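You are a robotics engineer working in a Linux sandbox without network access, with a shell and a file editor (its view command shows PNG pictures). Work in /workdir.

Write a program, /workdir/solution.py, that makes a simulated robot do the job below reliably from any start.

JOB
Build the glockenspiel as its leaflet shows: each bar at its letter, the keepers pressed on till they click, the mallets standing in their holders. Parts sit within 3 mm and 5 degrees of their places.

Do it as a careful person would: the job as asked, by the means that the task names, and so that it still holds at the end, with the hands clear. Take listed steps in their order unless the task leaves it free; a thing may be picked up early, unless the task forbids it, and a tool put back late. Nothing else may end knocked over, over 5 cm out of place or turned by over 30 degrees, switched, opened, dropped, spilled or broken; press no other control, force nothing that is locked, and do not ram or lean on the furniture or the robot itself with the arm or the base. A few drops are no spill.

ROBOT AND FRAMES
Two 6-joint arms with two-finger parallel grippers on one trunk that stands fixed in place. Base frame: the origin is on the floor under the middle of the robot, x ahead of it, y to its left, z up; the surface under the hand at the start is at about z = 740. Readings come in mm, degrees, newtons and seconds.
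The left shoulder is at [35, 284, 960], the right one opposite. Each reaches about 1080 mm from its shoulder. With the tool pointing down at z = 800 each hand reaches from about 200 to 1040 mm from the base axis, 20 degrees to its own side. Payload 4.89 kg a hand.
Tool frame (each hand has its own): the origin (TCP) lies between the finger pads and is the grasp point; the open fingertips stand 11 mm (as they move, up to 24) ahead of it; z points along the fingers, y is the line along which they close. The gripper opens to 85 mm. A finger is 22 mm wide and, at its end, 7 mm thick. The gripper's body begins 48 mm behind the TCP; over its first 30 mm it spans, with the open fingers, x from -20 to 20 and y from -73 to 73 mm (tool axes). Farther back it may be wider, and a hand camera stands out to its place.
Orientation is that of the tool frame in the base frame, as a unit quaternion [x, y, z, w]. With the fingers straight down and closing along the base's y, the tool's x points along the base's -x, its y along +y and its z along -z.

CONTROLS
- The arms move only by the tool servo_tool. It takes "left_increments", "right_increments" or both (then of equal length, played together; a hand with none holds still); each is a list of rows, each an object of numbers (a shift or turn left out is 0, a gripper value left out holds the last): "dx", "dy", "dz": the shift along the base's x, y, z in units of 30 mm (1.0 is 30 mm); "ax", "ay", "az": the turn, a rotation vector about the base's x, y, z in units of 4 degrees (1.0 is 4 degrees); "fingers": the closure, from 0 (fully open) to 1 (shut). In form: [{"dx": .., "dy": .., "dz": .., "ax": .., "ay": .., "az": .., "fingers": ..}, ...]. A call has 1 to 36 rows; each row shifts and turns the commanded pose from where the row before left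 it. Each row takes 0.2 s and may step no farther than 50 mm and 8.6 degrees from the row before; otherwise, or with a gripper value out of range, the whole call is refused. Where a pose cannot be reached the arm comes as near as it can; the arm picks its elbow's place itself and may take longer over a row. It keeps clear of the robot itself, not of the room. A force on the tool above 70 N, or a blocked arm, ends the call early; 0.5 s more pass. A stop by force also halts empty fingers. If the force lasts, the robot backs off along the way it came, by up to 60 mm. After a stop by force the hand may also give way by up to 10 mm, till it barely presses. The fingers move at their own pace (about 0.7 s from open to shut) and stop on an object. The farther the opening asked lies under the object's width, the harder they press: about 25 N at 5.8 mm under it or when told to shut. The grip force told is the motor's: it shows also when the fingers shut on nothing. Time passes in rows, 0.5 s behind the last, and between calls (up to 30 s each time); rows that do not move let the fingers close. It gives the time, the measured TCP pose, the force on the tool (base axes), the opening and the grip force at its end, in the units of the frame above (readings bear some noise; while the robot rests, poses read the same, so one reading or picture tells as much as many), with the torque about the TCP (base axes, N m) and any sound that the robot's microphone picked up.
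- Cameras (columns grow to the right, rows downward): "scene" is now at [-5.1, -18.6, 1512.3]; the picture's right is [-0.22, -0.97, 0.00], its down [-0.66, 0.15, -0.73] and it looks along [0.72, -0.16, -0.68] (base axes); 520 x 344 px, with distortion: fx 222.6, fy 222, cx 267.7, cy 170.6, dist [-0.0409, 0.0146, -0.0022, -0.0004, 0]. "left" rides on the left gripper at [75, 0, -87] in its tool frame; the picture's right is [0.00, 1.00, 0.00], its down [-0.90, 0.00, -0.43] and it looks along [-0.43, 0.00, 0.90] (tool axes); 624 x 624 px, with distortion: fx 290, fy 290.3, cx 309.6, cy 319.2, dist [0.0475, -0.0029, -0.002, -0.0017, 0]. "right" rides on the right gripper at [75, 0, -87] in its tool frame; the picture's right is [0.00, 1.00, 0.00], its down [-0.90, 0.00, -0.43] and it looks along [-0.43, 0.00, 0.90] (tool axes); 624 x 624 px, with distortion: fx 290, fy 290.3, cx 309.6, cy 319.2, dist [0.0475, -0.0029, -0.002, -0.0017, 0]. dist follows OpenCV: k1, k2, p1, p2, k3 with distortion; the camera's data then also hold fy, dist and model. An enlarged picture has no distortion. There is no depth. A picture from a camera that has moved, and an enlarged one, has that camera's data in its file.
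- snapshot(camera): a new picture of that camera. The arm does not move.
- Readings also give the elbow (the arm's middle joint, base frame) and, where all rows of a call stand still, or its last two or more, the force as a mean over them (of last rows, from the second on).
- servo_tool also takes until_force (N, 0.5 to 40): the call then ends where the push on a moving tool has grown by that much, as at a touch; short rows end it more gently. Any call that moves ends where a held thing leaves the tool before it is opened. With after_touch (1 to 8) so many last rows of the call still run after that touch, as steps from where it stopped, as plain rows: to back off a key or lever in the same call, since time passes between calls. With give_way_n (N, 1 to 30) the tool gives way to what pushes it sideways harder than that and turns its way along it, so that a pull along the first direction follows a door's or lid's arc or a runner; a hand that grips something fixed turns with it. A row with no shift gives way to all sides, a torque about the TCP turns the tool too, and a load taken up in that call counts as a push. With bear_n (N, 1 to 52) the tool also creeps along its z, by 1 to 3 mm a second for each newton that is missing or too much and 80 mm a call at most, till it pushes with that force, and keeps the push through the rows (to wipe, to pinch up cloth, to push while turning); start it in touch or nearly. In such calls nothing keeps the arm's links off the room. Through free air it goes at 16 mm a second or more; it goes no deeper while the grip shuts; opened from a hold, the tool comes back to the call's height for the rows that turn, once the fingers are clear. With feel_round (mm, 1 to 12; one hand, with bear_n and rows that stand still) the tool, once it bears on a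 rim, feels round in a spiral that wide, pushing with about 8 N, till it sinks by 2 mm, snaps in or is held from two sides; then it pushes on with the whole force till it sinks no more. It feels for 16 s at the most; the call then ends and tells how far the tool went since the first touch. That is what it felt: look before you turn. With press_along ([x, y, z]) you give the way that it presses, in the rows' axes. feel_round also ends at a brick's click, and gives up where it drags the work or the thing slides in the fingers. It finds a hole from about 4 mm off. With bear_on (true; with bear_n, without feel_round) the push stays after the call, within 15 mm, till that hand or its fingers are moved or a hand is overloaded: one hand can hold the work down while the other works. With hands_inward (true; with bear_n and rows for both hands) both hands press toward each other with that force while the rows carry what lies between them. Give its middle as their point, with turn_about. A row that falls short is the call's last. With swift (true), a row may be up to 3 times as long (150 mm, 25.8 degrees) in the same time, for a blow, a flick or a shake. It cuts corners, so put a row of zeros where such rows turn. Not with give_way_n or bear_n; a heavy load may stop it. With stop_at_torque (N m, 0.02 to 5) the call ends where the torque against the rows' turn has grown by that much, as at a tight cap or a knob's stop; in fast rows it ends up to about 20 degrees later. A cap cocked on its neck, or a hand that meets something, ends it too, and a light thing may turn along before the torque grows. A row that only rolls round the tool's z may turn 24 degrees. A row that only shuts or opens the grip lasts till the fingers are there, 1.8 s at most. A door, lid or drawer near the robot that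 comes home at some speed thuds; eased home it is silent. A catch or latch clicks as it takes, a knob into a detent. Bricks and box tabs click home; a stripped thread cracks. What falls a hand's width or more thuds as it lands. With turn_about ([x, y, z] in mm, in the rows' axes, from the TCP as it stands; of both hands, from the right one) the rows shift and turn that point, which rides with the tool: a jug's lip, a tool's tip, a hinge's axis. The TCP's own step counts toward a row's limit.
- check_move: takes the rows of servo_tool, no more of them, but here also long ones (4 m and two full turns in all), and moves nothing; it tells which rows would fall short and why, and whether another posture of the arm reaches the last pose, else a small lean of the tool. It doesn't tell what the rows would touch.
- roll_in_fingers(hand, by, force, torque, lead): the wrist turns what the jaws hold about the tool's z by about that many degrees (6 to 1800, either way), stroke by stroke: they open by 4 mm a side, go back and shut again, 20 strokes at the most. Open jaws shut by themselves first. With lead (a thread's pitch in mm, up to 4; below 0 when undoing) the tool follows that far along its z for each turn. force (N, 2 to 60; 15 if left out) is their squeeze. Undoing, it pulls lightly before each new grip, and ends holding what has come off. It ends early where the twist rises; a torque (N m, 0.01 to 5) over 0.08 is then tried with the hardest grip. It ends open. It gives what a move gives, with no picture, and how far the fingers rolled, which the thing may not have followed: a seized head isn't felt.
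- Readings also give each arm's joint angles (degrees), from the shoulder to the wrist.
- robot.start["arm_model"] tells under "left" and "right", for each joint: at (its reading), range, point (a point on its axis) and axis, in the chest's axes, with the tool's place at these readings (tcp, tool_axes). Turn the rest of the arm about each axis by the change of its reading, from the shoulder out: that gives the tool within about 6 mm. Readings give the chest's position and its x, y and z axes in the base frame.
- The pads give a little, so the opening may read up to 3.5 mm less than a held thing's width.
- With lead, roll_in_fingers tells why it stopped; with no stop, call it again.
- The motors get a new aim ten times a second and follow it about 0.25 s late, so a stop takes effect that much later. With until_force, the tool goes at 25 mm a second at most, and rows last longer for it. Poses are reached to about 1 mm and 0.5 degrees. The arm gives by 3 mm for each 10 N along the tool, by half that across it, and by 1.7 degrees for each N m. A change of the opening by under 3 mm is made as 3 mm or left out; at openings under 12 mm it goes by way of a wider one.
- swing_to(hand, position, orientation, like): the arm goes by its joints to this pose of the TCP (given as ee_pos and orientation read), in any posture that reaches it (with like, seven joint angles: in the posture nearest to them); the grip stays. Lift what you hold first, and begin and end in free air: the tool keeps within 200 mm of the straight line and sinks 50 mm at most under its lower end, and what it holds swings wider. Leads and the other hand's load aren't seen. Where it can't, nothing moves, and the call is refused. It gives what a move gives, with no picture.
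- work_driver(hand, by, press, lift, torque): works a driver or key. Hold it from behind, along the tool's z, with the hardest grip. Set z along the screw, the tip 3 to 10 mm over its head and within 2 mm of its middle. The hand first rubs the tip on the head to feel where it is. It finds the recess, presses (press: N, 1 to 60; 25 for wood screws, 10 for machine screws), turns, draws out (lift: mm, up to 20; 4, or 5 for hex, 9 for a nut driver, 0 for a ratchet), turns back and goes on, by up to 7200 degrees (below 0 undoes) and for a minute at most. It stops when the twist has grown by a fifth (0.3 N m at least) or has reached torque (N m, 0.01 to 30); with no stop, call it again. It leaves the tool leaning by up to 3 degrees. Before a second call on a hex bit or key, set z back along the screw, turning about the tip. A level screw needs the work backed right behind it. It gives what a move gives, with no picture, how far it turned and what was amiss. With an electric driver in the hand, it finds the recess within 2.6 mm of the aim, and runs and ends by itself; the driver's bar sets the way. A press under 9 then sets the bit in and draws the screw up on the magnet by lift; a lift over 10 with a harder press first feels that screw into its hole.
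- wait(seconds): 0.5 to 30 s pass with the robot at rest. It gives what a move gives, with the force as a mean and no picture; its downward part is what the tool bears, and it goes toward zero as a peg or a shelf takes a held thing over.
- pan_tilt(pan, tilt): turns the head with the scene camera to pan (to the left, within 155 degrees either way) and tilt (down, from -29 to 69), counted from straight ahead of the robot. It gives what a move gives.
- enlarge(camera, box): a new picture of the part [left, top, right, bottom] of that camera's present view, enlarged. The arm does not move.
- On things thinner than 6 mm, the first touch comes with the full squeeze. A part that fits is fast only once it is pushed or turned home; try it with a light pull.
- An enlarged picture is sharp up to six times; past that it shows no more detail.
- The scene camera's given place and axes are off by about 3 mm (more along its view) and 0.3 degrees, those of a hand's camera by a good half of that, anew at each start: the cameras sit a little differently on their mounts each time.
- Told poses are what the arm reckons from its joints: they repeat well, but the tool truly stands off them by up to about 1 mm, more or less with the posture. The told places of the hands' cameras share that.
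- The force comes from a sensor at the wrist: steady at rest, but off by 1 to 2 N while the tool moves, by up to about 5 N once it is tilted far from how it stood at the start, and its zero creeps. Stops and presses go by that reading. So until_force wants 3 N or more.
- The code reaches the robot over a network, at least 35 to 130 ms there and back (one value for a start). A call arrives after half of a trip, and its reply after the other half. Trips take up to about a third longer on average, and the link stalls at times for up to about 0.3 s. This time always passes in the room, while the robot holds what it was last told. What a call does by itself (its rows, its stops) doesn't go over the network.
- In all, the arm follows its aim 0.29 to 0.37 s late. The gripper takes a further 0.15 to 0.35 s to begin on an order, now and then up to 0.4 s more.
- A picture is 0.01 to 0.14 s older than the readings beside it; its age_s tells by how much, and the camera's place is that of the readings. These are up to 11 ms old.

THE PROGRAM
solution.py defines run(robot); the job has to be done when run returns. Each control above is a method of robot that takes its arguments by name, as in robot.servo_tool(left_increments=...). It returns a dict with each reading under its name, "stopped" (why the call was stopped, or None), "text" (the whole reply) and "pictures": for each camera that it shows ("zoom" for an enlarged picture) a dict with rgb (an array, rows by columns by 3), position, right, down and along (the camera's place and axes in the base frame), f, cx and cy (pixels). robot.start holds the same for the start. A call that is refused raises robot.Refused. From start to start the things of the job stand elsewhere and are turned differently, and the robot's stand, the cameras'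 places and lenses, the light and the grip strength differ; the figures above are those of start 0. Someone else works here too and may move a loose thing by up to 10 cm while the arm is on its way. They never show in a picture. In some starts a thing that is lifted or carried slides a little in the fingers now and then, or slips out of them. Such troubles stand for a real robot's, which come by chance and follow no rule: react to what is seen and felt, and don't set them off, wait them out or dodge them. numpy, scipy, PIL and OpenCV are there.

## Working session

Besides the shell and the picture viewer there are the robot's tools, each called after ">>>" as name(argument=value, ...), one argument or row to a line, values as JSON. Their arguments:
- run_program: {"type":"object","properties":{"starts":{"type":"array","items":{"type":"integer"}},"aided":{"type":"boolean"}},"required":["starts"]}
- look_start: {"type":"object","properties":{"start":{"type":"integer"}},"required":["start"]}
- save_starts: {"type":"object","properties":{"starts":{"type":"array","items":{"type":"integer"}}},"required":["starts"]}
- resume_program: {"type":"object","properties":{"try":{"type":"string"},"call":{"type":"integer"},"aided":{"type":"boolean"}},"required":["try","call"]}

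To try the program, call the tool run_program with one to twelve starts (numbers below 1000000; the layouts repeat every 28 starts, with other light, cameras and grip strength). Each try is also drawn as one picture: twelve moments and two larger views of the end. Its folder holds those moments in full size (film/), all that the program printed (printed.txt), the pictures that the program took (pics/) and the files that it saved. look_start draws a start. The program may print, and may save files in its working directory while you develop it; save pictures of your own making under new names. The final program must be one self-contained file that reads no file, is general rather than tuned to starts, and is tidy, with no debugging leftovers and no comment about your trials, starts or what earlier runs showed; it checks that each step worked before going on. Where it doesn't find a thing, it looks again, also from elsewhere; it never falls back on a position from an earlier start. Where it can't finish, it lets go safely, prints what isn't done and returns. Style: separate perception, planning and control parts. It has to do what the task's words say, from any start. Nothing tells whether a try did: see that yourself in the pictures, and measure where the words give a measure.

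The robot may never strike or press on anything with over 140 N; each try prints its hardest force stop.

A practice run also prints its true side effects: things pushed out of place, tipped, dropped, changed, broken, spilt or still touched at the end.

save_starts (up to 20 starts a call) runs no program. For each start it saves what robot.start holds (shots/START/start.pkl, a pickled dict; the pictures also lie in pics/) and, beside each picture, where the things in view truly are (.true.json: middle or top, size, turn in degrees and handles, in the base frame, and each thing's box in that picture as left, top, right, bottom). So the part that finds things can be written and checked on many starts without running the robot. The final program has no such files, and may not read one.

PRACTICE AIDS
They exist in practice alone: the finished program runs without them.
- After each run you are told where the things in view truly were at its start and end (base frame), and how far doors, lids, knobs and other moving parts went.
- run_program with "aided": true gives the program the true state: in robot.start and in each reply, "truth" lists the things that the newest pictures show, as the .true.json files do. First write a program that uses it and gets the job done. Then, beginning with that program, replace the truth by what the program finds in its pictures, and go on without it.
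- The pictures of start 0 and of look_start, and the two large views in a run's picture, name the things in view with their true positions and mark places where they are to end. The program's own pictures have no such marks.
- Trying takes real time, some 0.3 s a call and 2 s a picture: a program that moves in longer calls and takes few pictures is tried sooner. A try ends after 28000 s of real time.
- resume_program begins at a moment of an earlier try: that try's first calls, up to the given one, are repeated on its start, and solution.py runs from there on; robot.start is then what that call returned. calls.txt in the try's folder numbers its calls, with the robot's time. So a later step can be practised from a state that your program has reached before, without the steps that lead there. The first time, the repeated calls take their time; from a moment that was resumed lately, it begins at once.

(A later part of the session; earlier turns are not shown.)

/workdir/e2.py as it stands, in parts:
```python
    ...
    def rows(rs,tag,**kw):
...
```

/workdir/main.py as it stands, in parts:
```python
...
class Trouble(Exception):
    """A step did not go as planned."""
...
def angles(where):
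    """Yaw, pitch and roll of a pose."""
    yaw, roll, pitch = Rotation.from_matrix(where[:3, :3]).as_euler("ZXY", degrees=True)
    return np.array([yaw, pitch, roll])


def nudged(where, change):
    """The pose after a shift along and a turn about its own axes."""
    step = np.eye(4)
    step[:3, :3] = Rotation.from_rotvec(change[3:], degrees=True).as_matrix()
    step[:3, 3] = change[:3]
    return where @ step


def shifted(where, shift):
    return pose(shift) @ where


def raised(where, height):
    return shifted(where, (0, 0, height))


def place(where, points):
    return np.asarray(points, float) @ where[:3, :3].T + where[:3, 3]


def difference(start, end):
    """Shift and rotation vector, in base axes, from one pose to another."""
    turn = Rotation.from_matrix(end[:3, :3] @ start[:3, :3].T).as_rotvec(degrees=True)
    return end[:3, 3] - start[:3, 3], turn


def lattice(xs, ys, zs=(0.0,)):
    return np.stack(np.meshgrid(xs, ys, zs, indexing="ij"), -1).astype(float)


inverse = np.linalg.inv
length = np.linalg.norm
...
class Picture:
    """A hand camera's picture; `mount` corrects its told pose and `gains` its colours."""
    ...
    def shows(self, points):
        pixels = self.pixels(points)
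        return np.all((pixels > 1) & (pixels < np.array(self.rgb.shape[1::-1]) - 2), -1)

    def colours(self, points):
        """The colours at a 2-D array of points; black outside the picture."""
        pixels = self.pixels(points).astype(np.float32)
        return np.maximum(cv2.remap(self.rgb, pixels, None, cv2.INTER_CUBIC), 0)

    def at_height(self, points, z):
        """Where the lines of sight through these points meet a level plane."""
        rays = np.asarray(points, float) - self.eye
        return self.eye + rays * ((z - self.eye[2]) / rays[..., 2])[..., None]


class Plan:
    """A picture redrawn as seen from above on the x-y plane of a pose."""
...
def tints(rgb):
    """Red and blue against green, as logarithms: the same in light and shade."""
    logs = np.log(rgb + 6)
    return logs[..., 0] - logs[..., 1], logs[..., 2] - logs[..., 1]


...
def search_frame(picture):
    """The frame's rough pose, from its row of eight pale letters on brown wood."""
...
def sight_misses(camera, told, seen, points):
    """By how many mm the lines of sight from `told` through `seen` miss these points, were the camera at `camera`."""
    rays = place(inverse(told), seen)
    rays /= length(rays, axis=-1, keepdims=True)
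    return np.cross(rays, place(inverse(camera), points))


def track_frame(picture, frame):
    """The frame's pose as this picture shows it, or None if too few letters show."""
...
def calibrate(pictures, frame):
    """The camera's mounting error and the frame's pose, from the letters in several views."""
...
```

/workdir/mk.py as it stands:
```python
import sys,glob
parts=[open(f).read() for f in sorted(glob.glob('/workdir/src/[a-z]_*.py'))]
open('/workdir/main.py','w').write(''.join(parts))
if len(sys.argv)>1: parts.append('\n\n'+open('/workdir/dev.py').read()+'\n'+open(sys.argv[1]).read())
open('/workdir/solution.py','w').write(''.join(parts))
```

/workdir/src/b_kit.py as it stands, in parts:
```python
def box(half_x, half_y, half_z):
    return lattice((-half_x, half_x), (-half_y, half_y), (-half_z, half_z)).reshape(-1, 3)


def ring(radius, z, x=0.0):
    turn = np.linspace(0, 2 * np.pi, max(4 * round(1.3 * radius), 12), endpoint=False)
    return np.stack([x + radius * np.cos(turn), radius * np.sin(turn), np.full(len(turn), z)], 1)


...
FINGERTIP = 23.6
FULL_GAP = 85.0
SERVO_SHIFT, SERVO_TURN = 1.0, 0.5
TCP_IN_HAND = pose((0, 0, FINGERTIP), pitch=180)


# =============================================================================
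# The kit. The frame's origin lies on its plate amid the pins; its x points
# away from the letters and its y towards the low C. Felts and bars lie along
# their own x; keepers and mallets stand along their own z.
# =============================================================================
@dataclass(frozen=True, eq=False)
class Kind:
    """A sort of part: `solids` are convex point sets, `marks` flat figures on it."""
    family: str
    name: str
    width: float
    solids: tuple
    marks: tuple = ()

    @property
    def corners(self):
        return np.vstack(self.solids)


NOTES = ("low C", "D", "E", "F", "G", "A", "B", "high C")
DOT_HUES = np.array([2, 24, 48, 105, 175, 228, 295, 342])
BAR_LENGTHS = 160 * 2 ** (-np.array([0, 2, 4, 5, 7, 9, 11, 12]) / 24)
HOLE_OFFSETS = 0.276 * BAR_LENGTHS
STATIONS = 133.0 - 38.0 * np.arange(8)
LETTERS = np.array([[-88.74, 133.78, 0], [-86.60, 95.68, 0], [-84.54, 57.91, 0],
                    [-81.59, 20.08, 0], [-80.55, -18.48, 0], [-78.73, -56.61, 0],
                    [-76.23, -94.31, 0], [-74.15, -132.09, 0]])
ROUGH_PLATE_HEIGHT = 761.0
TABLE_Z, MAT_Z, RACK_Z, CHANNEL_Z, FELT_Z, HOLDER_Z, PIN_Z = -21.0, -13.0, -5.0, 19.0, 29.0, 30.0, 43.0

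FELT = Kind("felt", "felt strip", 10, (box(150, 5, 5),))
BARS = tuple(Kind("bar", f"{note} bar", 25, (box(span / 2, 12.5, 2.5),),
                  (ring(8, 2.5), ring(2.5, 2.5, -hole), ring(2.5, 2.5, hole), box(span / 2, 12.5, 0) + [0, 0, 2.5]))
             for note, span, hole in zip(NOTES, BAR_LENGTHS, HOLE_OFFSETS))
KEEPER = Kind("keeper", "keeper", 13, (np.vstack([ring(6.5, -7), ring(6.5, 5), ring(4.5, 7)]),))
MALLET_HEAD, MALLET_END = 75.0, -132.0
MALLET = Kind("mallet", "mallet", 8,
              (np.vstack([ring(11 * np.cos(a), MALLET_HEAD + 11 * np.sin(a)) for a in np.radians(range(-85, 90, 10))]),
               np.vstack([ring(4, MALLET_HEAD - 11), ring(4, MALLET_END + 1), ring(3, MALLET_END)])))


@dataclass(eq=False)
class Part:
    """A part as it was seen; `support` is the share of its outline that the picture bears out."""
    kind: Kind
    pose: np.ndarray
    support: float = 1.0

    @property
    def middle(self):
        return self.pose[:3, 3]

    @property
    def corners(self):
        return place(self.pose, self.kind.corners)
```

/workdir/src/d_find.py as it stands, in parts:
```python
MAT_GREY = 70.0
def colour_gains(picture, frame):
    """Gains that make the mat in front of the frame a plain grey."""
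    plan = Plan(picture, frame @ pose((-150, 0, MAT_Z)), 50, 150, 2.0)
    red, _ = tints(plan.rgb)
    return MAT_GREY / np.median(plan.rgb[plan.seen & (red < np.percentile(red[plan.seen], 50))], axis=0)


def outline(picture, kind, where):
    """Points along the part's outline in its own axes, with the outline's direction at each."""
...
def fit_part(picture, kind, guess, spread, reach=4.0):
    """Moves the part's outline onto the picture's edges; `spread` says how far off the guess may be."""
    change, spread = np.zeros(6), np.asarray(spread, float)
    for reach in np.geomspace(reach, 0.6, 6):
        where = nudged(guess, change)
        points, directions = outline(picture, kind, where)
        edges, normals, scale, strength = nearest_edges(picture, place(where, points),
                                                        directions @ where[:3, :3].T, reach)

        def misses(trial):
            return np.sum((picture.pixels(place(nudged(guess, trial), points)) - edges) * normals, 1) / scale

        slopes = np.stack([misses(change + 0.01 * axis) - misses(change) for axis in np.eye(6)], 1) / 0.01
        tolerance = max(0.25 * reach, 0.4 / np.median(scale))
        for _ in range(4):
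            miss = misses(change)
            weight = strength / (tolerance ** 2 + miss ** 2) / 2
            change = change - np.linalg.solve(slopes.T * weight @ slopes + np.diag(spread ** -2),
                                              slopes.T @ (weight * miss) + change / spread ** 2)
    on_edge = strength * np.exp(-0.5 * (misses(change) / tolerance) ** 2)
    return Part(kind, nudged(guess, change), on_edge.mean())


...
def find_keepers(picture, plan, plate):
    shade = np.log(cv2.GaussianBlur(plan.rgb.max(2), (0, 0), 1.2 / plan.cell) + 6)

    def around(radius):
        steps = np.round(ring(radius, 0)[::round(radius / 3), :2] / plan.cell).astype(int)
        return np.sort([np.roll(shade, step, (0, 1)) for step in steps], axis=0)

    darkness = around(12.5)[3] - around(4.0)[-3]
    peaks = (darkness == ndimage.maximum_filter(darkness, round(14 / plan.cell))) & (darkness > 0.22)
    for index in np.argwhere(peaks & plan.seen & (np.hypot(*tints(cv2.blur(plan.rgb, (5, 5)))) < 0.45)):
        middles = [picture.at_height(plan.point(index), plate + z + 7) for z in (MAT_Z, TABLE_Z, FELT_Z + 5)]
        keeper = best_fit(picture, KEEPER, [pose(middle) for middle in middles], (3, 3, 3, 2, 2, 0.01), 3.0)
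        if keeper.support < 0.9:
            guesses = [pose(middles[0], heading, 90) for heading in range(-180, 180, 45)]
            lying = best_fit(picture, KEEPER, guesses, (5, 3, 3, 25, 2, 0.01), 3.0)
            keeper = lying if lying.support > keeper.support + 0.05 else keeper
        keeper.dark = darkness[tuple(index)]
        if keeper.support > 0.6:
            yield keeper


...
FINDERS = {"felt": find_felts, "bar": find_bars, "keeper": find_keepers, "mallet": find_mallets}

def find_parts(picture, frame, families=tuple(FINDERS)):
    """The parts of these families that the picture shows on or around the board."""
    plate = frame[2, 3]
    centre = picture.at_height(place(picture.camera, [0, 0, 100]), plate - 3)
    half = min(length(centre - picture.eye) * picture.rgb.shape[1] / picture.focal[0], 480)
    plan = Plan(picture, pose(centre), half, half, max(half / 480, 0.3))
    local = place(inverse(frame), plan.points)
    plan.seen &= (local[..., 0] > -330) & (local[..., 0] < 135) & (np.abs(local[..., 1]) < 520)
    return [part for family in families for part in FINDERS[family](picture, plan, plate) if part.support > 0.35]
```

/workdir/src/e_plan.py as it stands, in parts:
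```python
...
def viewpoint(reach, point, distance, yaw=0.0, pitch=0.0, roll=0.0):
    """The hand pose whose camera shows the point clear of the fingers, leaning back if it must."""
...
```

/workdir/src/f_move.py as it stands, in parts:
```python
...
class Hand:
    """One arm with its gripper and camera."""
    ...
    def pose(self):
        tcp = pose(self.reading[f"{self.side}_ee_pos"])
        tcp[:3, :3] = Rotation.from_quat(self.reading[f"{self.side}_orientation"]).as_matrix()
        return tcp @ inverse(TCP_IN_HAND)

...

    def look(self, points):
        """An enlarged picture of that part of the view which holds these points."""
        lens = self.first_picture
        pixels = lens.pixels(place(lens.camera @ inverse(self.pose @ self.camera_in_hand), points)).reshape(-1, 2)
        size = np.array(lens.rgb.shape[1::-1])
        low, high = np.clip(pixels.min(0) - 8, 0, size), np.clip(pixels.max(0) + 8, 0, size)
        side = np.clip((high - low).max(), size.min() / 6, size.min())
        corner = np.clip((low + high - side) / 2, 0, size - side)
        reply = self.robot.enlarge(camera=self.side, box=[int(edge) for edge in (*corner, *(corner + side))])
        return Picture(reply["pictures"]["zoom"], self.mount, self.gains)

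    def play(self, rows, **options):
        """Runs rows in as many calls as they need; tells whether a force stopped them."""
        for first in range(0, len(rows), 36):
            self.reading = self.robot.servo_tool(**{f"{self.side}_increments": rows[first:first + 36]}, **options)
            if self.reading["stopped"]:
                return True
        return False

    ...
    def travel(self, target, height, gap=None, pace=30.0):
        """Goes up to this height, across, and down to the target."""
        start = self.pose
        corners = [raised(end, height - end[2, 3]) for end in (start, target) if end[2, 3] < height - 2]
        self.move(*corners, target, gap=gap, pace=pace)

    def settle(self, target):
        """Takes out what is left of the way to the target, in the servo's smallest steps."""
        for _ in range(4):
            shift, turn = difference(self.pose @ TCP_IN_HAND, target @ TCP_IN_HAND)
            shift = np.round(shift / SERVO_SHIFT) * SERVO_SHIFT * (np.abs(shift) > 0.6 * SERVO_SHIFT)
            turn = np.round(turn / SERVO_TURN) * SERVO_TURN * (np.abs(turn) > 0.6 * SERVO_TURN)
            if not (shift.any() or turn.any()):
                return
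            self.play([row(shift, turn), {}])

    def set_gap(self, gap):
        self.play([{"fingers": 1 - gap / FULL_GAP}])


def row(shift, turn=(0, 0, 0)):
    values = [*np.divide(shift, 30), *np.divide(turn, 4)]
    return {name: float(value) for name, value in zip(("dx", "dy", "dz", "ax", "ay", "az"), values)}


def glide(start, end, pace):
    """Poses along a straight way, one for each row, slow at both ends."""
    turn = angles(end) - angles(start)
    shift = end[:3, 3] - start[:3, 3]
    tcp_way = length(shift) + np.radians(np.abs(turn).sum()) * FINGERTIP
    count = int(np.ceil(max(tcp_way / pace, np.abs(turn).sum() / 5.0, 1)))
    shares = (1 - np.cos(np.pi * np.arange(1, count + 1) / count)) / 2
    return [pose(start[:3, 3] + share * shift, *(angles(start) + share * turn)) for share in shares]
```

View /workdir/v/a.png

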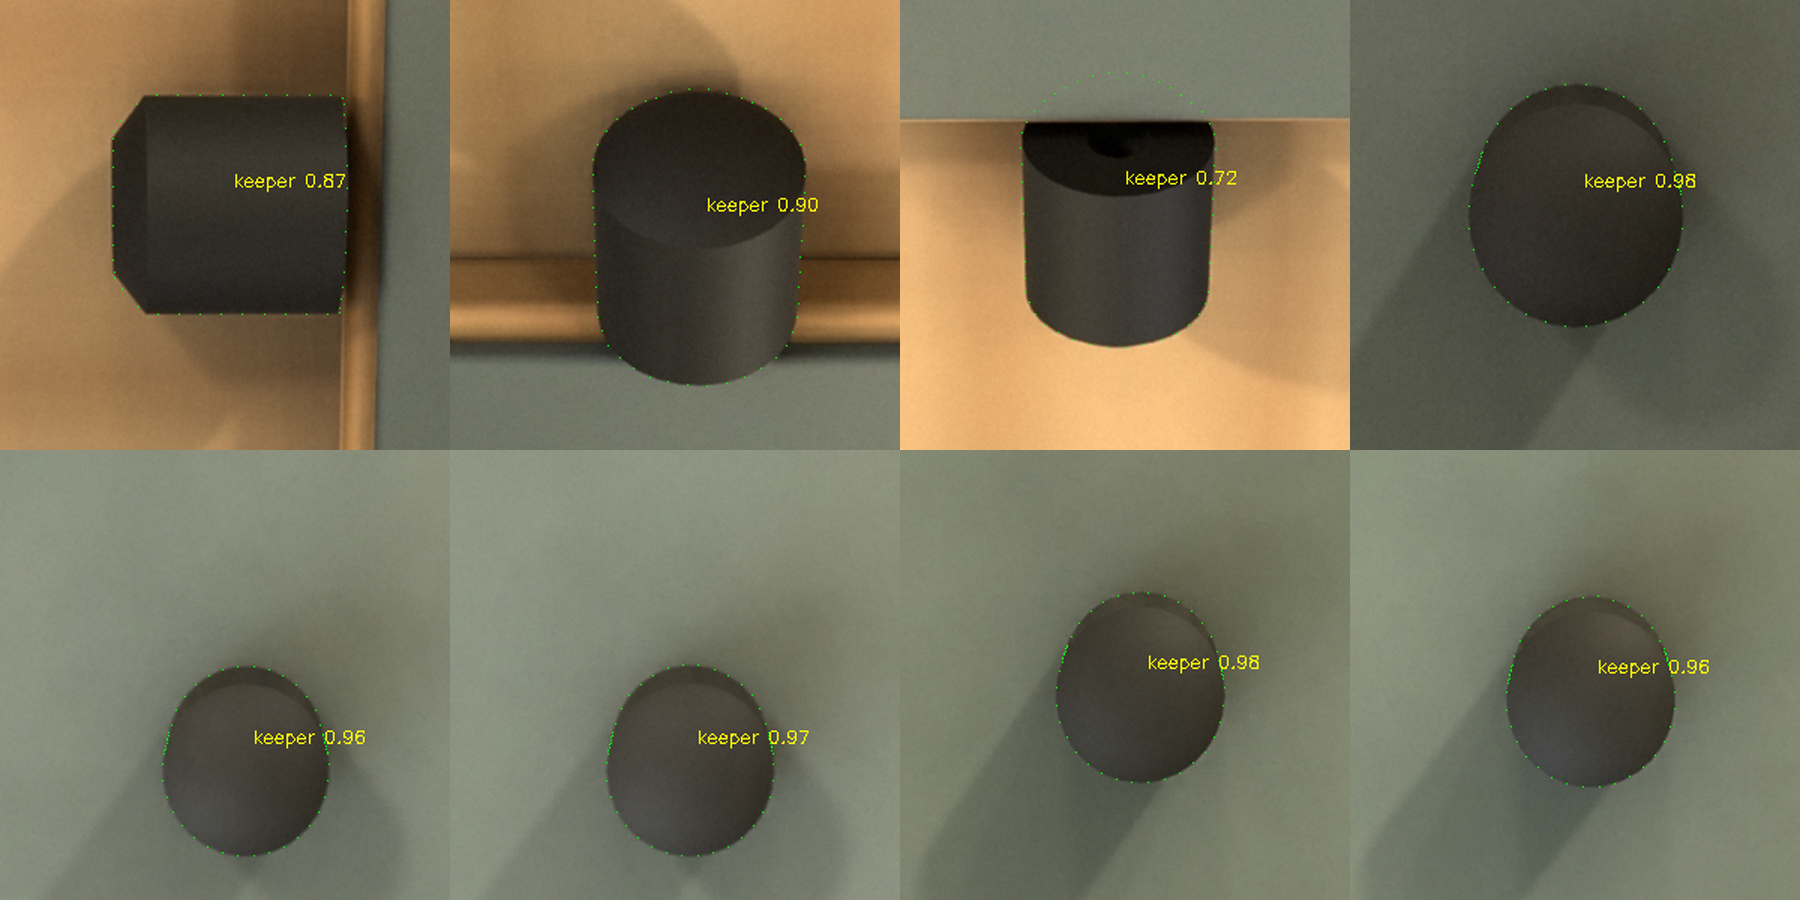

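```bash
cd /workdir && python3 - <<'E'
s=open('src/b_kit.py').read()
s=s.replace('''TCP_IN_HAND = pose((0, 0, FINGERTIP), pitch=180)
''','''TCP_IN_HAND = pose((0, 0, FINGERTIP), pitch=180)
HAND_BODY = np.vstack([lattice((-93, -66), (-25, 0, 25), (109,)).reshape(-1, 3),
                       lattice((-20, 20), (-60, 60), (71,)).reshape(-1, 3), [[58, -25, 89], [58, 25, 89]]])
PLAY = 7.0


def finger_points(gap):
    across = gap / 2 + np.array([0, 3.5, 7])
    return lattice(np.linspace(-11, 11, 7), np.r_[-across, across], (0, 5, 10)).reshape(-1, 3)
''')
s=s.replace('ring(4.5, 7)','ring(4.2, 7)')
s=s.replace('''        return np.vstack(self.solids)
''','''        return np.vstack(self.solids)

    @property
    def size(self):
        return np.ptp(self.corners, axis=0).max()
''')
s=s.replace('''    support: float = 1.0
''','''    support: float = 1.0
    picture: object = None
''')
s+='''
    @property
    def foot(self):
        return self.corners[:, 2].min()

    def surroundings(self, margin):
        """The corners of a level box around the part."""
        low, high = self.corners.min(0), self.corners.max(0)
        return box(*((high - low) / 2 + (margin, margin, 0))) + (low + high) / 2


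@dataclass(frozen=True, eq=False)
class Seat:
    """A part's place in the frame; over the last `depth` mm of its way down the part is guided."""
    name: str
    kind: Kind
    pose: np.ndarray
    depth: float


SEATS = (Seat("far felt strip", FELT, pose((49, 0, CHANNEL_Z + 5), 87.22), 4),
         Seat("near felt strip", FELT, pose((-49, 0, CHANNEL_Z + 5), 92.78), 4),
         *(Seat(bar.name, bar, pose((0, y, FELT_Z + 2.5)), 14) for bar, y in zip(BARS, STATIONS)),
         *(Seat(f"keeper of {note}", KEEPER, pose((x, y, FELT_Z + 12.2)), 9)
           for note, x, y in zip(NOTES, HOLE_OFFSETS, STATIONS)),
         Seat("far mallet", MALLET, pose((22, -180.7, -MALLET_END)), 30),
         Seat("near mallet", MALLET, pose((-30, -180.7, -MALLET_END)), 30))


def over_plate(points, margin=0.0):
    """Whether points, given in the frame's axes, lie over its plate."""
    return (np.abs(points[..., 0]) < 95 + margin) & (np.abs(points[..., 1] + 20) < 180 + margin)
'''
open('src/b_kit.py','w').write(s)

s=open('src/d_find.py').read()
s=s.replace('return Part(kind, nudged(guess, change), on_edge.mean())','return Part(kind, nudged(guess, change), on_edge.mean(), picture)')
s=s.replace('''    shade = np.log(cv2.GaussianBlur(plan.rgb.max(2), (0, 0), 1.2 / plan.cell) + 6)
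''','''    bright = np.where(picture.shows(plan.points), plan.rgb.max(2), MAT_GREY)
    shade = np.log(cv2.GaussianBlur(bright, (0, 0), 1.2 / plan.cell) + 6)
''')
s=s.replace("        keeper.dark = darkness[tuple(index)]\n        if keeper.support > 0.6:\n            yield keeper\n","        if keeper.support > 0.65:\n            yield keeper\n")
a=s.index('def find_parts')
s=s[:a]+'''def find_parts(picture, frame, area, families=tuple(FINDERS)):
    """The parts of these families that lie between the points of `area`."""
    low, high = area.min(0), area.max(0)
    half = (high - low)[:2] / 2
    plan = Plan(picture, pose((low + high) / 2), *half, max(half.max() / 330, 0.4))
    plan.seen &= place(inverse(frame), plan.points)[..., 0] < 135
    return [part for family in families for part in FINDERS[family](picture, plan, frame[2, 3]) if part.support > 0.4]


def grounded(part, plate):
    """The part fitted anew as lying flat or standing straight on the nearest of the kit's levels, if it does."""
    yaw, pitch, roll = angles(part.pose)
    if part.kind is MALLET:
        return part
    if part.kind is KEEPER:
        axis = part.pose[:3, 2]
        tilt = np.degrees(np.arccos(axis[2]))
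        square = pose(part.middle, np.degrees(np.arctan2(axis[1], axis[0])) * (tilt > 45), 90 * round(tilt / 90))
    else:
        square = pose(part.middle, yaw)
    half_height = part.middle[2] - Part(part.kind, square).foot
    levels = plate + half_height + np.array([TABLE_Z, MAT_Z, *((RACK_Z,) if part.kind in BARS else ())])
    level = levels[np.argmin(np.abs(levels - part.middle[2]))]
    if abs(level - part.middle[2]) > 4 or length(difference(part.pose, square)[1][:2]) > 4 > (part.kind is KEEPER) * 9:
        return part
    square[:3, 3] = part.picture.at_height(part.middle, level)
    upright = np.abs(square[2, :3])
    spread = np.r_[2 - 1.9 * upright, 0.02 + 3 * upright]
    return fit_part(part.picture, part.kind, square, spread, 1.5)


def shows_hole(keeper):
    """Whether the keeper's upper end has the hole in it."""
    middle, rim = (keeper.picture.colours(place(keeper.pose, ring(radius, 7))[None]).mean() for radius in (1.0, 3.8))
    return middle < 0.7 * rim


def clutter(picture, points, on_table):
    """How many of these points lie over something else than the bare mat, or the bare table."""
    red, blue = tints(picture.colours(points[None])[0])
    bare = blue < -0.25 if on_table else np.hypot(red, blue) < 0.25
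    return np.sum(~bare & picture.shows(points))


def offset(part, where):
    """By how many mm the picture shows the part's outline off the outline that it would have at this pose."""
    seen, due = part.corners, place(where, part.kind.corners)
    if part.kind in (KEEPER, MALLET):
        ends = [[0, 0, z] for z in (part.kind.corners[:, 2].min(), part.kind.corners[:, 2].max())]
        seen, due = place(part.pose, ends), place(where, ends)
    return length(sight_misses(part.picture.camera, part.picture.camera, seen, due), axis=1).max()
'''
open('src/d_find.py','w').write(s)

s=open('src/e_plan.py').read()
s+='''

def holds(part):
    """Hand poses, in the part's axes, in which it can be held; each with a cost."""
    def tip_height(corner_height, pitch):
        return corner_height - 11 * np.sin(np.radians(pitch))

    if part.kind is FELT:
        return [(pose((along, 0, tip_height(0.5, pitch)), 0, pitch), 0.2 * abs(along) - 0.4 * pitch)
                for along in (0, -38, 38) for pitch in (0, -10)]
    if part.kind in BARS:
        return [(pose((0, 0, -4), 0, pitch, roll), 0) for pitch in (0, -10, -15, -20, -25) for roll in range(-10, 11, 5)]
    if part.kind is MALLET:
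        return [(pose(pitch=pitch) @ pose((0, 0, -4), yaw), 0) for pitch, yaw in ((-50, 0), (-90, 0), (-90, 180))]
    if tilt(part.pose) < 45:
        return [(pose((-0.16 * pitch, 0, tip_height(-4.5, pitch)), 0, pitch), 0) for pitch in (0, -10, -15, -20, -25, -30)]
    return [(pose((-1, 0, -2), 0, 35 - tilt(part.pose)) @ pose(yaw=yaw), 0) for yaw in (0, 180)]


def tilt(where):
    return np.degrees(np.arccos(np.clip(where[2, 2], -1, 1)))


def twins(kind, where):
    """The poses in which the part looks as it does at this one."""
    spins = kind in (KEEPER, MALLET) and abs(where[2, 2]) > 0.7
    return [where @ pose(yaw=yaw) for yaw in range(0, 360, 15 if spins else 180)]


def strain(reach, frame, hand):
    """How awkward a hand pose is; without end if it is out of reach or the hand would hit something."""
    spare = min(reach.spare(hand), reach.spare(raised(hand, 30))) if hand[2, 2] > 0.5 else 0
    yaw, pitch, roll = angles(hand) if spare else np.zeros(3)
    body = place(inverse(frame) @ hand, HAND_BODY)
    if spare < 9 or abs(yaw) > 125 or np.any(body[:, 2] < np.where(over_plate(body, 15), PIN_Z + 6, 15)):
        return np.inf
    return 0.2 * abs(pitch) + 0.5 * abs(roll) + 0.02 * abs(yaw) + 0.4 * max(22 - spare, 0)


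@dataclass(eq=False)
class Transfer:
    """A hand takes a part at `start` and brings it to `end`; `hold` is the hand's pose in the part's axes."""
    cost: float
    hand: object
    kind: Kind
    hold: np.ndarray
    start: np.ndarray
    end: np.ndarray


class Planner:
    """Chooses the hand, the hold and, where one hold won't do, a place for changing it."""

    def __init__(self, hands):
        self.hands = hands
        self.blocked = []

    def grips(self, part, frame, hold):
        """Cost, part pose and hold of each way to take the part by this hold, the fingers clear of the ground."""
        local = place(inverse(frame), part.middle)
        on_table = part.foot - frame[2, 3] < TABLE_Z + 4
        ground = frame[2, 3] + (TABLE_Z if on_table else 0 if over_plate(local, -10) else MAT_Z)
        for start in twins(part.kind, part.pose):
            fingers = place(start @ hold, finger_points(part.kind.width + PLAY))
            lift = max(ground + 1.2 - fingers[:, 2].min(), 0)
            hand = raised(start @ hold, lift)
            if lift > 5 or hand[2, 2] < 0.5:
                continue
            cost = 3 * lift + 40 * sum(length(np.concatenate(difference(hand, other))) < 20 for other in self.blocked)
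            if part.picture:
                room = place(hand, finger_points(part.kind.width + PLAY + 3) * (1.15, 1, 1))
                cost += clutter(part.picture, room[room[:, 2] < ground + 17], on_table)
            yield cost, start, inverse(start) @ hand

    def transfer(self, part, frame, ends):
        """The easiest way to bring the part to one of these (cost, pose) pairs, or None."""
        best = Transfer(np.inf, *[None] * 5)
        for hold, hold_cost in holds(part):
            grips = list(self.grips(part, frame, hold))
            for hand in self.hands if grips else ():
                take, start, held = min(((cost + strain(hand.reach, frame, start @ held), start, held)
                                         for cost, start, held in grips), key=first)
                if take < best.cost:
                    put, end = min(((cost + strain(hand.reach, frame, end @ held), end) for cost, end in ends), key=first)
                    if hold_cost + take + put < best.cost:
                        best = Transfer(hold_cost + take + put, hand, part.kind, held, start, end)
        return best if best.hand else None

    def to_seat(self, part, frame, seat):
        if part.kind is KEEPER and tilt(part.pose) > 45:
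            return None
        rolls = (0, -5, 5, -10, 10, -15, 15, -20, 20) if seat.kind is FELT else (0,)
        ends = [(0.5 * abs(roll), resting(seat.kind, end @ pose(roll=roll), Part(seat.kind, end).foot))
                for end in twins(seat.kind, frame @ seat.pose) for roll in rolls]
        return self.transfer(part, frame, ends)

    def to_spot(self, part, frame, seat, spots):
        """The way to the spot from which the part gets to its seat best; a toppled keeper is turned towards upright."""
        ends = []
        for spot in spots:
            onward = self.to_seat(Part(part.kind, spot), frame, seat)
            cost = onward.cost if onward else 200
            if part.kind is KEEPER and tilt(part.pose) > 45:
                leaning = [pose(spot[:3, 3], yaw, tilt(part.pose) - 70) for yaw in range(0, 360, 30)]
                ends += [(cost, resting(KEEPER, end, Part(KEEPER, spot).foot)) for end in leaning]
            else:
                ends += [(cost, end) for end in twins(part.kind, spot)]
        return self.transfer(part, frame, ends) if ends else None


def first(items):
    return items[0]


def resting(kind, where, level):
    """The pose, raised or lowered till the part's lowest point is at this level."""
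    return raised(where, level - Part(kind, where).foot)


def free_spots(kind, frame, rack_slots, others):
    """Poses at which a part can be put down clear of the others: on the mat before the frame, or on a rack."""
    lying = pose(yaw=90, pitch=88 if kind is MALLET else 0)
    spots = [resting(kind, frame @ pose((x, y, 0)) @ lying, frame[2, 3] + MAT_Z)
             for x in (-130, -160) for y in ((-100, -20, 60) if kind is KEEPER else (-20,))]
    if kind in BARS:
        spots = [*rack_slots, *spots]

    def spine(part):
        ends = part.corners[np.argsort(part.kind.corners[:, np.ptp(part.kind.corners, axis=0).argmax()])[[0, -1]]]
        return np.linspace(*ends, 30)[:, :2]

    return [spot for spot in spots if all(
        length(spine(Part(kind, spot))[:, None] - spine(other), axis=2).min() > 24 for other in others)]
'''
open('src/e_plan.py','w').write(s)

s=open('src/f_move.py').read()
a=s.index('    def look(self'); b=s.index('    def play(self')
s=s[:a]+'''    def as_first_seen(self, where, points):
        """Points that stand to the first picture as these would to a picture taken from `where`."""
        return place(self.first_picture.camera @ inverse(where @ self.camera_in_hand), points)

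    def would_show(self, where, points):
        return self.first_picture.shows(self.as_first_seen(where, points))

    def look(self, points):
        """An enlarged picture of that part of the view which holds these points."""
        pixels = self.first_picture.pixels(self.as_first_seen(self.pose, points))
        size = np.array(self.first_picture.rgb.shape[1::-1])
        low, high = np.clip(pixels.min(0) - 8, 0, size), np.clip(pixels.max(0) + 8, 0, size)
        side = np.clip((high - low).max(), size.min() / 6, size.min())
        corner = np.clip((low + high - side) / 2, 0, size - side)
        reply = self.robot.enlarge(camera=self.side, box=[int(edge) for edge in (*corner, *(corner + side))])
        return Picture(reply["pictures"]["zoom"], self.mount, self.gains)

'''+s[b:]
s=s.replace('''            shift = np.round(shift''','''            if length(shift) > 8:
                raise Trouble(f"the {self.side} hand does not get to its place")
            shift = np.round(shift''')
s=s.replace('''    def set_gap(self, gap):
        self.play([{"fingers": 1 - gap / FULL_GAP}])
''','''    def set_gap(self, gap):
        self.play([{"fingers": 1 - gap / FULL_GAP}])

    def holds(self, kind):
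        return kind.width - 4 < self.gap < kind.width + 2.5 and self.reading[f"{self.side}_gripper_force"] > 5

    def feel(self, way, force, step=1.0):
        """Goes this way till it meets that force; tells how many mm of the way are left."""
        goal, count = self.pose[:3, 3] + way, int(np.ceil(length(way) / step))
        self.play([row(np.divide(way, count))] * count, until_force=force)
        return (goal - self.pose[:3, 3]) @ way / length(way)

    def bear(self, force, rows=({},) * 5, **options):
        """Pushes straight down with this force while the rows run."""
        self.play(list(rows), bear_n=force, press_along=[0, 0, -1], **options)

    def heard_click(self):
        return any(line.startswith("heard") and ("snap" in line or "click" in line)
                   for line in self.reading["text"].splitlines())
''')
open('src/f_move.py','w').write(s)
E
cat > src/g_job.py <<'E'


# =============================================================================
# The job
# =============================================================================
TRIES = 7
CARRY_Z, OVER_MALLETS_Z = 62.0, 250.0
OVERVIEWS = ((830, -160), (830, -380), (700, -250), (800, 0))
CALIBRATION_VIEWS = ((0, 0, 0), (80, 0, 0), (0, -32, 0), (0, -10, 25), (-60, -10, 0))
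SURVEYS = (lattice((-165, -20), (-300, -20, 260)).reshape(-1, 3),
           lattice((-260, -90, 30), (-400, -160, 120, 360)).reshape(-1, 3))
LETTER_ROW = box(18, 148, 0) + LETTERS.mean(0)


class Builder:
    """Finds each part, brings it to its seat and checks it there."""

    def __init__(self, robot):
        self.hands = {side: Hand(robot, side) for side in ("right", "left")}
        self.hand = self.hands["right"]
        self.planner = Planner(list(self.hands.values()))
        self.frame = pose((0, 0, ROUGH_PLATE_HEIGHT))
        self.loose, self.rack_slots, self.filled = [], [], []

    # ---- getting about ----
    def level(self, z):
        return self.frame[2, 3] + z

    def clear_height(self):
        return self.level(OVER_MALLETS_Z if any(seat.kind is MALLET for seat in self.filled) else CARRY_Z + 10)

    def park(self, hand):
        hand.travel(pose((480, 480 * np.sign(hand.reach.base[1]), 1020)), self.clear_height() + 40, gap=0)

    def use(self, hand):
        if hand is not self.hand:
            self.park(self.hand)
            self.hand = hand

    def view(self, point, distance, yaw=0.0):
        """Brings a camera over the point; the hand in use does it unless the other has to lean much less."""
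        if length((point - self.frame[:3, 3])[:2]) < 330:
            distance = max(distance, self.clear_height() + 111 - point[2])
        views = {hand: viewpoint(hand.reach, point, distance, yaw) for hand in self.hands.values()}
        self.use(min(views, key=lambda hand: tilt(views[hand]) + 10 * (hand is not self.hand)))
        self.hand.travel(views[self.hand], self.clear_height())

    # ---- the frame ----
    def find_frame(self):
        for x, y in OVERVIEWS:
            point = np.array([x, y * -np.sign(self.hand.reach.base[1]), ROUGH_PLATE_HEIGHT])
            self.hand.travel(viewpoint(self.hand.reach, point, 340), self.clear_height())
            frame = search_frame(self.hand.look(box(400, 400, 0) + point))
            if frame is not None:
                self.frame = frame
                return
        raise Trouble("the frame is not to be seen")

    def calibrate_camera(self, hand):
        self.use(hand)
        side = np.sign(hand.reach.base[1])
        point, pictures = place(self.frame, (-80, 40 * side, 0)), []
        for yaw, pitch, roll in CALIBRATION_VIEWS:
            hand.move(viewpoint(hand.reach, point, 210, yaw, pitch, -side * roll))
            pictures.append(hand.look(place(self.frame, LETTER_ROW)))
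        hand.mount, self.frame = calibrate(pictures, self.frame)
        hand.gains = colour_gains(pictures[0], self.frame)

    def track(self):
        """Takes the frame's pose anew from its letters; tells whether they showed."""
        frame = track_frame(self.hand.look(place(self.frame, LETTER_ROW)), self.frame)
        if frame is not None:
            self.frame = frame
        return frame is not None

    # ---- finding parts ----
    def note(self, parts):
        for part in parts:
            seated = any(seat.kind.family == part.kind.family
                         and length((place(self.frame, seat.pose[:3, 3]) - part.middle)[:2]) < 12 for seat in self.filled)
            known = [other for other in self.loose
                     if other.kind.family == part.kind.family and length((other.middle - part.middle)[:2]) < 10]
            if not seated and all(part.support > other.support - 0.1 for other in known):
                self.loose = [other for other in self.loose if other not in known] + [part]

    def examine(self, hint):
        """Looks closely at a place where a part was seen; gives the part that is there, if any."""
        self.view(hint.middle, 170 + 0.45 * hint.kind.size)
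        area = hint.surroundings(25)
        parts = find_parts(self.hand.look(area), self.frame, area, [hint.kind.family])
        self.loose = [other for other in self.loose if other is not hint]
        self.note(parts)
        parts = [part for part in parts if part in self.loose and part.kind is hint.kind]
        if not parts:
            return None
        part = min(parts, key=lambda part: length(part.middle - hint.middle))
        self.loose.remove(part)
        part = grounded(part, self.frame[2, 3])
        if part.kind is KEEPER and tilt(part.pose) < 45 and shows_hole(part):
            part.pose = part.pose @ pose(pitch=180)
        return part

    def locate(self, seat, near):
        """Finds a loose part for the seat, first where one was seen, then all over the table."""
        views = [(point, yaw) for points, yaw in zip(SURVEYS, (0, 20))
                 for point in sorted(place(self.frame, points), key=lambda point: length(point - near))]
        while True:
            for _ in range(12):
                hints = [part for part in self.loose if part.kind is seat.kind]
                if not hints:
                    break
                part = self.examine(min(hints, key=lambda hint: length(hint.middle - near) + 500 * (hint.support < 0.7)))
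                if part:
                    return part
            if not views:
                raise Trouble(f"no {seat.kind.name} is to be seen")
            point, yaw = views.pop(0)
            self.view(point, 300, yaw)
            area = box(170, 210, 0) + point
            self.note(find_parts(self.hand.look(area), self.frame, area))

    # ---- handling parts ----
    def take(self, move):
        hand, kind = move.hand, move.kind
        self.use(hand)
        hand.travel(move.start @ move.hold @ pose((0, 0, 30)), self.clear_height(), gap=kind.width + PLAY)
        level = np.abs(move.start[2, :3])
        picture = hand.look(Part(kind, move.start).surroundings(8))
        part = fit_part(picture, kind, move.start, np.r_[1.5 - 1.2 * level, 0.1 + 1.0 * level], 3.0)
        if part.support < 0.3:
            raise Trouble(f"the {kind.name} is no longer where it was")
        grip = part.pose @ move.hold
        hand.settle(grip @ pose((0, 0, 30)))
        if hand.feel(grip[:3, 3] - hand.pose[:3, 3], 5, step=2) > 2.5:
            self.planner.blocked.append(grip)
            raise Trouble(f"something is in the way of the fingers at the {kind.name}")
        if not hand.reading["stopped"]:
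            hand.settle(grip)
        hand.set_gap(0)
        if not hand.holds(kind):
            raise Trouble(f"the fingers missed the {kind.name}")
        move.hold = inverse(part.pose) @ hand.pose
        move.hold[1, 3] = 0
        if kind in BARS and abs(part.foot - self.level(RACK_Z)) < 2:
            self.rack_slots.append(part.pose)
        if hand.feel((0, 0, 16), 12, step=4) > 5:
            raise Trouble(f"the {kind.name} does not come along")

    def carry(self, move, end):
        """Brings the held part over `end`, and measures how it sits in the fingers."""
        hand, kind = move.hand, move.kind
        now = hand.pose @ inverse(move.hold)
        heights = [(resting(kind, where, self.level(CARRY_Z)) @ move.hold)[2, 3] for where in (now, end)]
        hand.travel(raised(end @ move.hold, heights[1] - (end @ move.hold)[2, 3]), max(heights))
        if not hand.holds(kind):
            raise Trouble(f"the {kind.name} slipped out of the fingers")
        guess = Part(kind, hand.pose @ inverse(move.hold))
        part = fit_part(hand.look(guess.surroundings(8)), kind, guess.pose, (2, 0.4, 1.5, 1, 4, 1), 4.0)
        move.hold = inverse(part.pose) @ hand.pose

    def insert(self, move, seat):
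        hand = move.hand
        end = inverse(self.frame) @ move.end
        for back in range(0, 121, 15):
            over = resting(seat.kind, self.frame @ shifted(end, (-back, 0, 0)), self.level(CARRY_Z))
            if hand.would_show(shifted(over @ move.hold, (10, 0, 0)), place(self.frame, LETTERS)).sum() >= 4:
                break
        self.carry(move, over)
        if not self.track():
            raise Trouble("the frame's letters do not show")
        home = self.frame @ end @ move.hold
        above = raised(home, seat.depth + 3)
        hand.travel(above, hand.pose[2, 3] - 1)
        hand.settle(above)
        hand.feel((0, 0, -seat.depth - 6), 7)
        if seat.kind is FELT:
            along, across = 2 * self.frame[:3, 1] / 3, 1.5 * self.frame[:3, 0] / 3
            hand.bear(5, [row(step) for way in (across, along) for step in [way] * 3 + [-way] * 6 + [way] * 3])
        elif hand.pose[2, 3] - home[2, 3] > 3.5:
            hand.bear(10, feel_round=4)
        if seat.kind is KEEPER:
            hand.feel((0, 0, -10), 22)
            self.clicked = hand.heard_click()
        self.release(seat.kind)

    def put_down(self, move):
        self.carry(move, move.end)
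        home = move.end @ move.hold
        move.hand.move(raised(home, 8))
        move.hand.feel((0, 0, -12), 3)
        self.release(move.kind)
        self.loose.append(Part(move.kind, move.end))

    def release(self, kind):
        self.hand.set_gap(kind.width + PLAY)
        self.hand.move(self.hand.pose @ pose((0, 0, 45)))

    # ---- seats ----
    def is_filled(self, seat):
        """Looks whether the seat's part sits in it."""
        x, y, _ = seat.pose[:3, 3]
        if seat.kind is MALLET:
            self.hand.move(self.frame @ pose((x - 80, y, 170), 0, -50))
        else:
            self.view(place(self.frame, (-20, y, FELT_Z)), 200 + 0.35 * seat.kind.size)
        self.track()
        due = Part(seat.kind, self.frame @ seat.pose)
        spread = (4, 4, 2, 3, 3, 0.01) if seat.kind is MALLET else (2, 2, 2, 1, 1, 1)
        part = fit_part(self.hand.look(due.surroundings(10)), seat.kind, due.pose, spread, 8 if seat.kind is MALLET else 3)
        return part.support > 0.5 and offset(part, due.pose) < (10 if seat.kind is MALLET else 2.2)

    def fill(self, seat):
        near = place(self.frame, seat.pose[:3, 3] * (0, 2, 0) + (-150, 0, 0))
        for _ in range(TRIES):
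            try:
                part = self.locate(seat, near)
                move = self.planner.to_seat(part, self.frame, seat)
                if move:
                    self.take(move)
                    self.insert(move, seat)
                    if self.is_filled(seat):
                        return self.filled.append(seat)
                    self.loose.append(Part(seat.kind, self.frame @ seat.pose))
                    raise Trouble("it does not sit right")
                spots = free_spots(seat.kind, self.frame, self.rack_slots, self.loose)
                move = self.planner.to_spot(part, self.frame, seat, spots)
                if not move:
                    raise Trouble("it is out of reach")
                self.take(move)
                self.put_down(move)
                near = move.end[:3, 3]
            except Trouble as trouble:
                print(f"{seat.name}: {trouble}")
                near = self.hand.pose[:3, 3]
                self.release(seat.kind)
        raise Trouble(f"the {seat.name} could not be put in")

    def prepare(self):
        self.park(self.hands["left"])
        self.hand.set_gap(0)
        self.find_frame()
        for side in ("left", "right"):
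            self.calibrate_camera(self.hands[side])

    def build(self):
        self.prepare()
        for seat in SEATS:
            self.fill(seat)


def run(robot):
    builder = Builder(robot)
    try:
        builder.build()
    except (Trouble, robot.Refused) as trouble:
        print(f"Stopped: {trouble}")
    builder.park(builder.hand)
    left = [seat.name for seat in SEATS if seat not in builder.filled]
    print("Not done: " + ", ".join(left) if left else "The glockenspiel is built.")
E
cat > dev.py <<'E'
import pickle, sys, os, traceback
from PIL import Image
np.set_printoptions(precision=2,suppress=True,linewidth=250)
def show(p): return np.r_[p[:3,3],angles(p)]
LOG=open('log.txt','w'); CALLS=[0]; B=[None]; NP=[0]
def log(*a): print('[%d]'%CALLS[0],*a,file=LOG,flush=True)
def loc(p):
    import warnings
    with warnings.catch_warnings():
        warnings.simplefilter('ignore'); return show(inverse(B[0].frame)@p)
class Proxy:
    def __init__(s,r): s.r=r; s.start=r.start; s.Refused=r.Refused
    def __getattr__(s,n):
        f=getattr(s.r,n)
        def g(**k):
            rep=f(**k); CALLS[0]+=1
            if n=='servo_tool':
                side='left' if 'left_increments' in k else 'right'; rows=k[side+'_increments']
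                opts={a:b for a,b in k.items() if 'increments' not in a and a!='press_along'}
                extra=[l for l in rep['text'].split('\n') if l and not l.startswith(('t:','left_','right_','chest','head','right joints','left joints'))]
                if opts or extra or (len(rows)==1 and 'fingers' in rows[0]):
                    h=B[0].hands[side]; h.reading=rep
                    log('    ',side[0],len(rows),opts,loc(h.pose),'F',h.force,'gap',h.gap,rep[side+'_gripper_force'],' | '.join(extra)[:330])
            return rep
        return g
def overlay(part,tag,guess=None):
    p=part.picture; im=np.clip(p.rgb*1.2,0,255).astype(np.uint8).copy()
    for w,c in ((guess,(255,0,255)),(part.pose,(0,255,0))):
        if w is None: continue
        for u in p.pixels(place(w,outline(p,part.kind,w)[0])): cv2.circle(im,(int(round(u[0])),int(round(u[1]))),1,c,-1)
    cv2.putText(im,'%d %s %.2f'%(CALLS[0],tag,part.support),(5,22),0,0.7,(255,255,0),2)
    Image.fromarray(im).save('o%04d_%s.jpg'%(CALLS[0],tag),quality=85)
_fit=fit_part
def fit_part(picture,kind,guess,spread,reach=4.0):
    part=_fit(picture,kind,guess,spread,reach); who=sys._getframe(1).f_code.co_name
    if who in ('take','carry','is_filled','grounded','sight','measure_hold'):
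        d=inverse(guess)@part.pose
        log('  fit',who,kind.name,'s%.2f'%part.support,loc(part.pose),'d',np.r_[d[:3,3],Rotation.from_matrix(d[:3,:3]).as_rotvec(degrees=True)],'off %.1f'%offset(part,guess))
        overlay(part,who,guess)
    return part
def wrap(name,before=None,after=None):
    f=getattr(Builder,name)
    def g(s,*a,**k):
        if before: before(s,*a)
        r=f(s,*a,**k)
        if after: after(s,r,*a)
        return r
    setattr(Builder,name,g)
_init=Builder.__init__
def init(s,robot): B[0]=s; _init(s,Proxy(robot))
Builder.__init__=init
def save(s,seat):
    log('SEAT',seat.name,'t',s.hand.reading['t'])
    pickle.dump(dict(frame=s.frame,loose=[(KINDS.index(p.kind),p.pose,p.support) for p in s.loose],slots=s.rack_slots,filled=len(s.filled),hand=s.hand.side,
        cal={k:(h.mount,h.gains) for k,h in s.hands.items()}),open('state_%d.pkl'%CALLS[0],'wb'))
KINDS=[FELT,*BARS,KEEPER,MALLET]
wrap('fill',save)
wrap('take',lambda s,m,*a: log('  take',m.hand.side,'cost %.0f'%m.cost,loc(m.start@m.hold),'->',loc(m.end@m.hold)))
wrap('calibrate_camera',None,lambda s,r,h: log('cal',h.side,h.mount,h.gains,show(s.frame)))
wrap('track',None,lambda s,r,*a: log('  track',r,show(s.frame)[:4]))
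wrap('examine',None,lambda s,r,h: log('  examine',h.kind.name,loc(h.pose)[:3],'s%.2f'%h.support,'->',r and loc(r.pose)))
_print=print
def print(*a,**k):
    _print(*a,**k)
    if 'file' not in k: log('PRINT',*a)
E
echo "" > e0.py; python3 mk.py e0.py && python3 -c "import main"
```

```text
(no output)
```

>>> run_program(
  starts=[0],
  aided=true,
)

```text
start 0: the program crashed; ended at 124 s after 58 calls; force stops 0; side effects: none; picture: runs/016_start0/film.png
truly, at the start (base frame, mm): felt strip middle [763.0, -264.0, 753.0], turned -90.0 degrees; mallet middle [652.0, -243.0, 761.0], turned 0.0 degrees; felt strip middle [726.0, -264.0, 753.0], turned -90.0 degrees; mallet middle [687.0, -275.0, 761.0], turned 180.0 degrees; low c note bar middle [829.0, 23.0, 758.0], turned 0.0 degrees; d note bar middle [886.0, -551.0, 758.0], turned 0.0 degrees; e note bar middle [943.0, 23.0, 758.0], turned 0.0 degrees; f note bar middle [772.0, -551.0, 758.0], turned 0.0 degrees; g note bar middle [772.0, 23.0, 758.0], turned 0.0 degrees; a note bar middle [943.0, -551.0, 758.0], turned 0.0 degrees; b note bar middle [886.0, 23.0, 758.0], turned 0.0 degrees; high c note bar middle [829.0, -551.0, 758.0], turned 0.0 degrees; rubber keeper middle [708.0, -49.0, 755.0], turned -90.0 degrees; rubber keeper middle [731.0, -452.0, 755.0], turned 2.0 degrees; rubber keeper middle [668.0, -6.0, 755.0], turned -90.0 degrees; rubber keeper middle [668.0, -522.0, 755.0], turned -90.0 degrees
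truly, at the end (base frame, mm): felt strip middle [940.0, -247.0, 795.0], turned 87.0 degrees; mallet middle [652.0, -243.0, 761.0], turned 0.0 degrees; felt strip middle [940.0, -245.0, 785.0], turned -93.0 degrees; mallet middle [687.0, -275.0, 761.0], turned 180.0 degrees; low c note bar middle [829.0, 23.0, 758.0], turned 0.0 degrees; d note bar middle [886.0, -551.0, 758.0], turned 0.0 degrees; e note bar middle [943.0, 23.0, 758.0], turned 0.0 degrees; g note bar middle [772.0, 23.0, 758.0], turned 0.0 degrees; a note bar middle [943.0, -551.0, 758.0], turned 0.0 degrees; b note bar middle [886.0, 23.0, 758.0], turned 0.0 degrees; high c note bar middle [829.0, -551.0, 758.0], turned 0.0 degrees; rubber keeper middle [708.0, -49.0, 755.0], turned -90.0 degrees; rubber keeper middle [668.0, -6.0, 755.0], turned -90.0 degrees; rubber keeper middle [730.0, 17.0, 755.0], turned 18.0 degrees; rubber keeper middle [651.0, 53.0, 755.0], turned -131.0 degrees; glockenspiel frame middle [881.0, -264.0, 776.0], turned -90.0 degrees
far felt strip: the frame's letters do not show
far felt strip: the frame's letters do not show
Traceback (most recent call last):
  File "solution.py", line 1119, in run
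    builder.build()
    ~~~~~~~~~~~~~^^
  File "solution.py", line 1113, in build
    self.fill(seat)
    ~~~~~~~~~^^^^^^
  File "solution.py", line 1171, in g
    r=f(s,*a,**k)
  File "solution.py", line 1082, in fill
    move = self.planner.to_seat(part, self.frame, seat)
  File "solution.py", line 704, in to_seat
    return self.transfer(part, frame, ends)
           ~~~~~~~~~~~~~^^^^^^^^^^^^^^^^^^^
  File "solution.py", line 688, in transfer
    grips = list(self.grips(part, frame, hold))
  File "solution.py", line 681, in grips
    cost += clutter(part.picture, room[room[:, 2] < ground + 17], on_table)
            ~~~~~~~^^^^^^^^^^^^^^^^^^^^^^^^^^^^^^^^^^^^^^^^^^^^^^^^^^^^^^^^
  File "solution.py", line 553, in clutter
    red, blue = tints(picture.colours(points[None])[0])
                      ~~~~~~~~~~~~~~~^^^^^^^^^^^^^^
  File "solution.py", line 230, in colours
    return np.maximum(cv2.remap(self.rgb, pixels, None, cv2.INTER_CUBIC), 0)
                      ~~~~~~~~~^^^^^^^^^^^^^^^^^^^^^^^^^^^^^^^^^^^^^^^^^
cv2.error: OpenCV(4.12.0) /io/opencv/modules/imgproc/src/imgwarp.cpp:1703: error: (-215:Assertion failed) !_map1.empty() in function 'remap'
```

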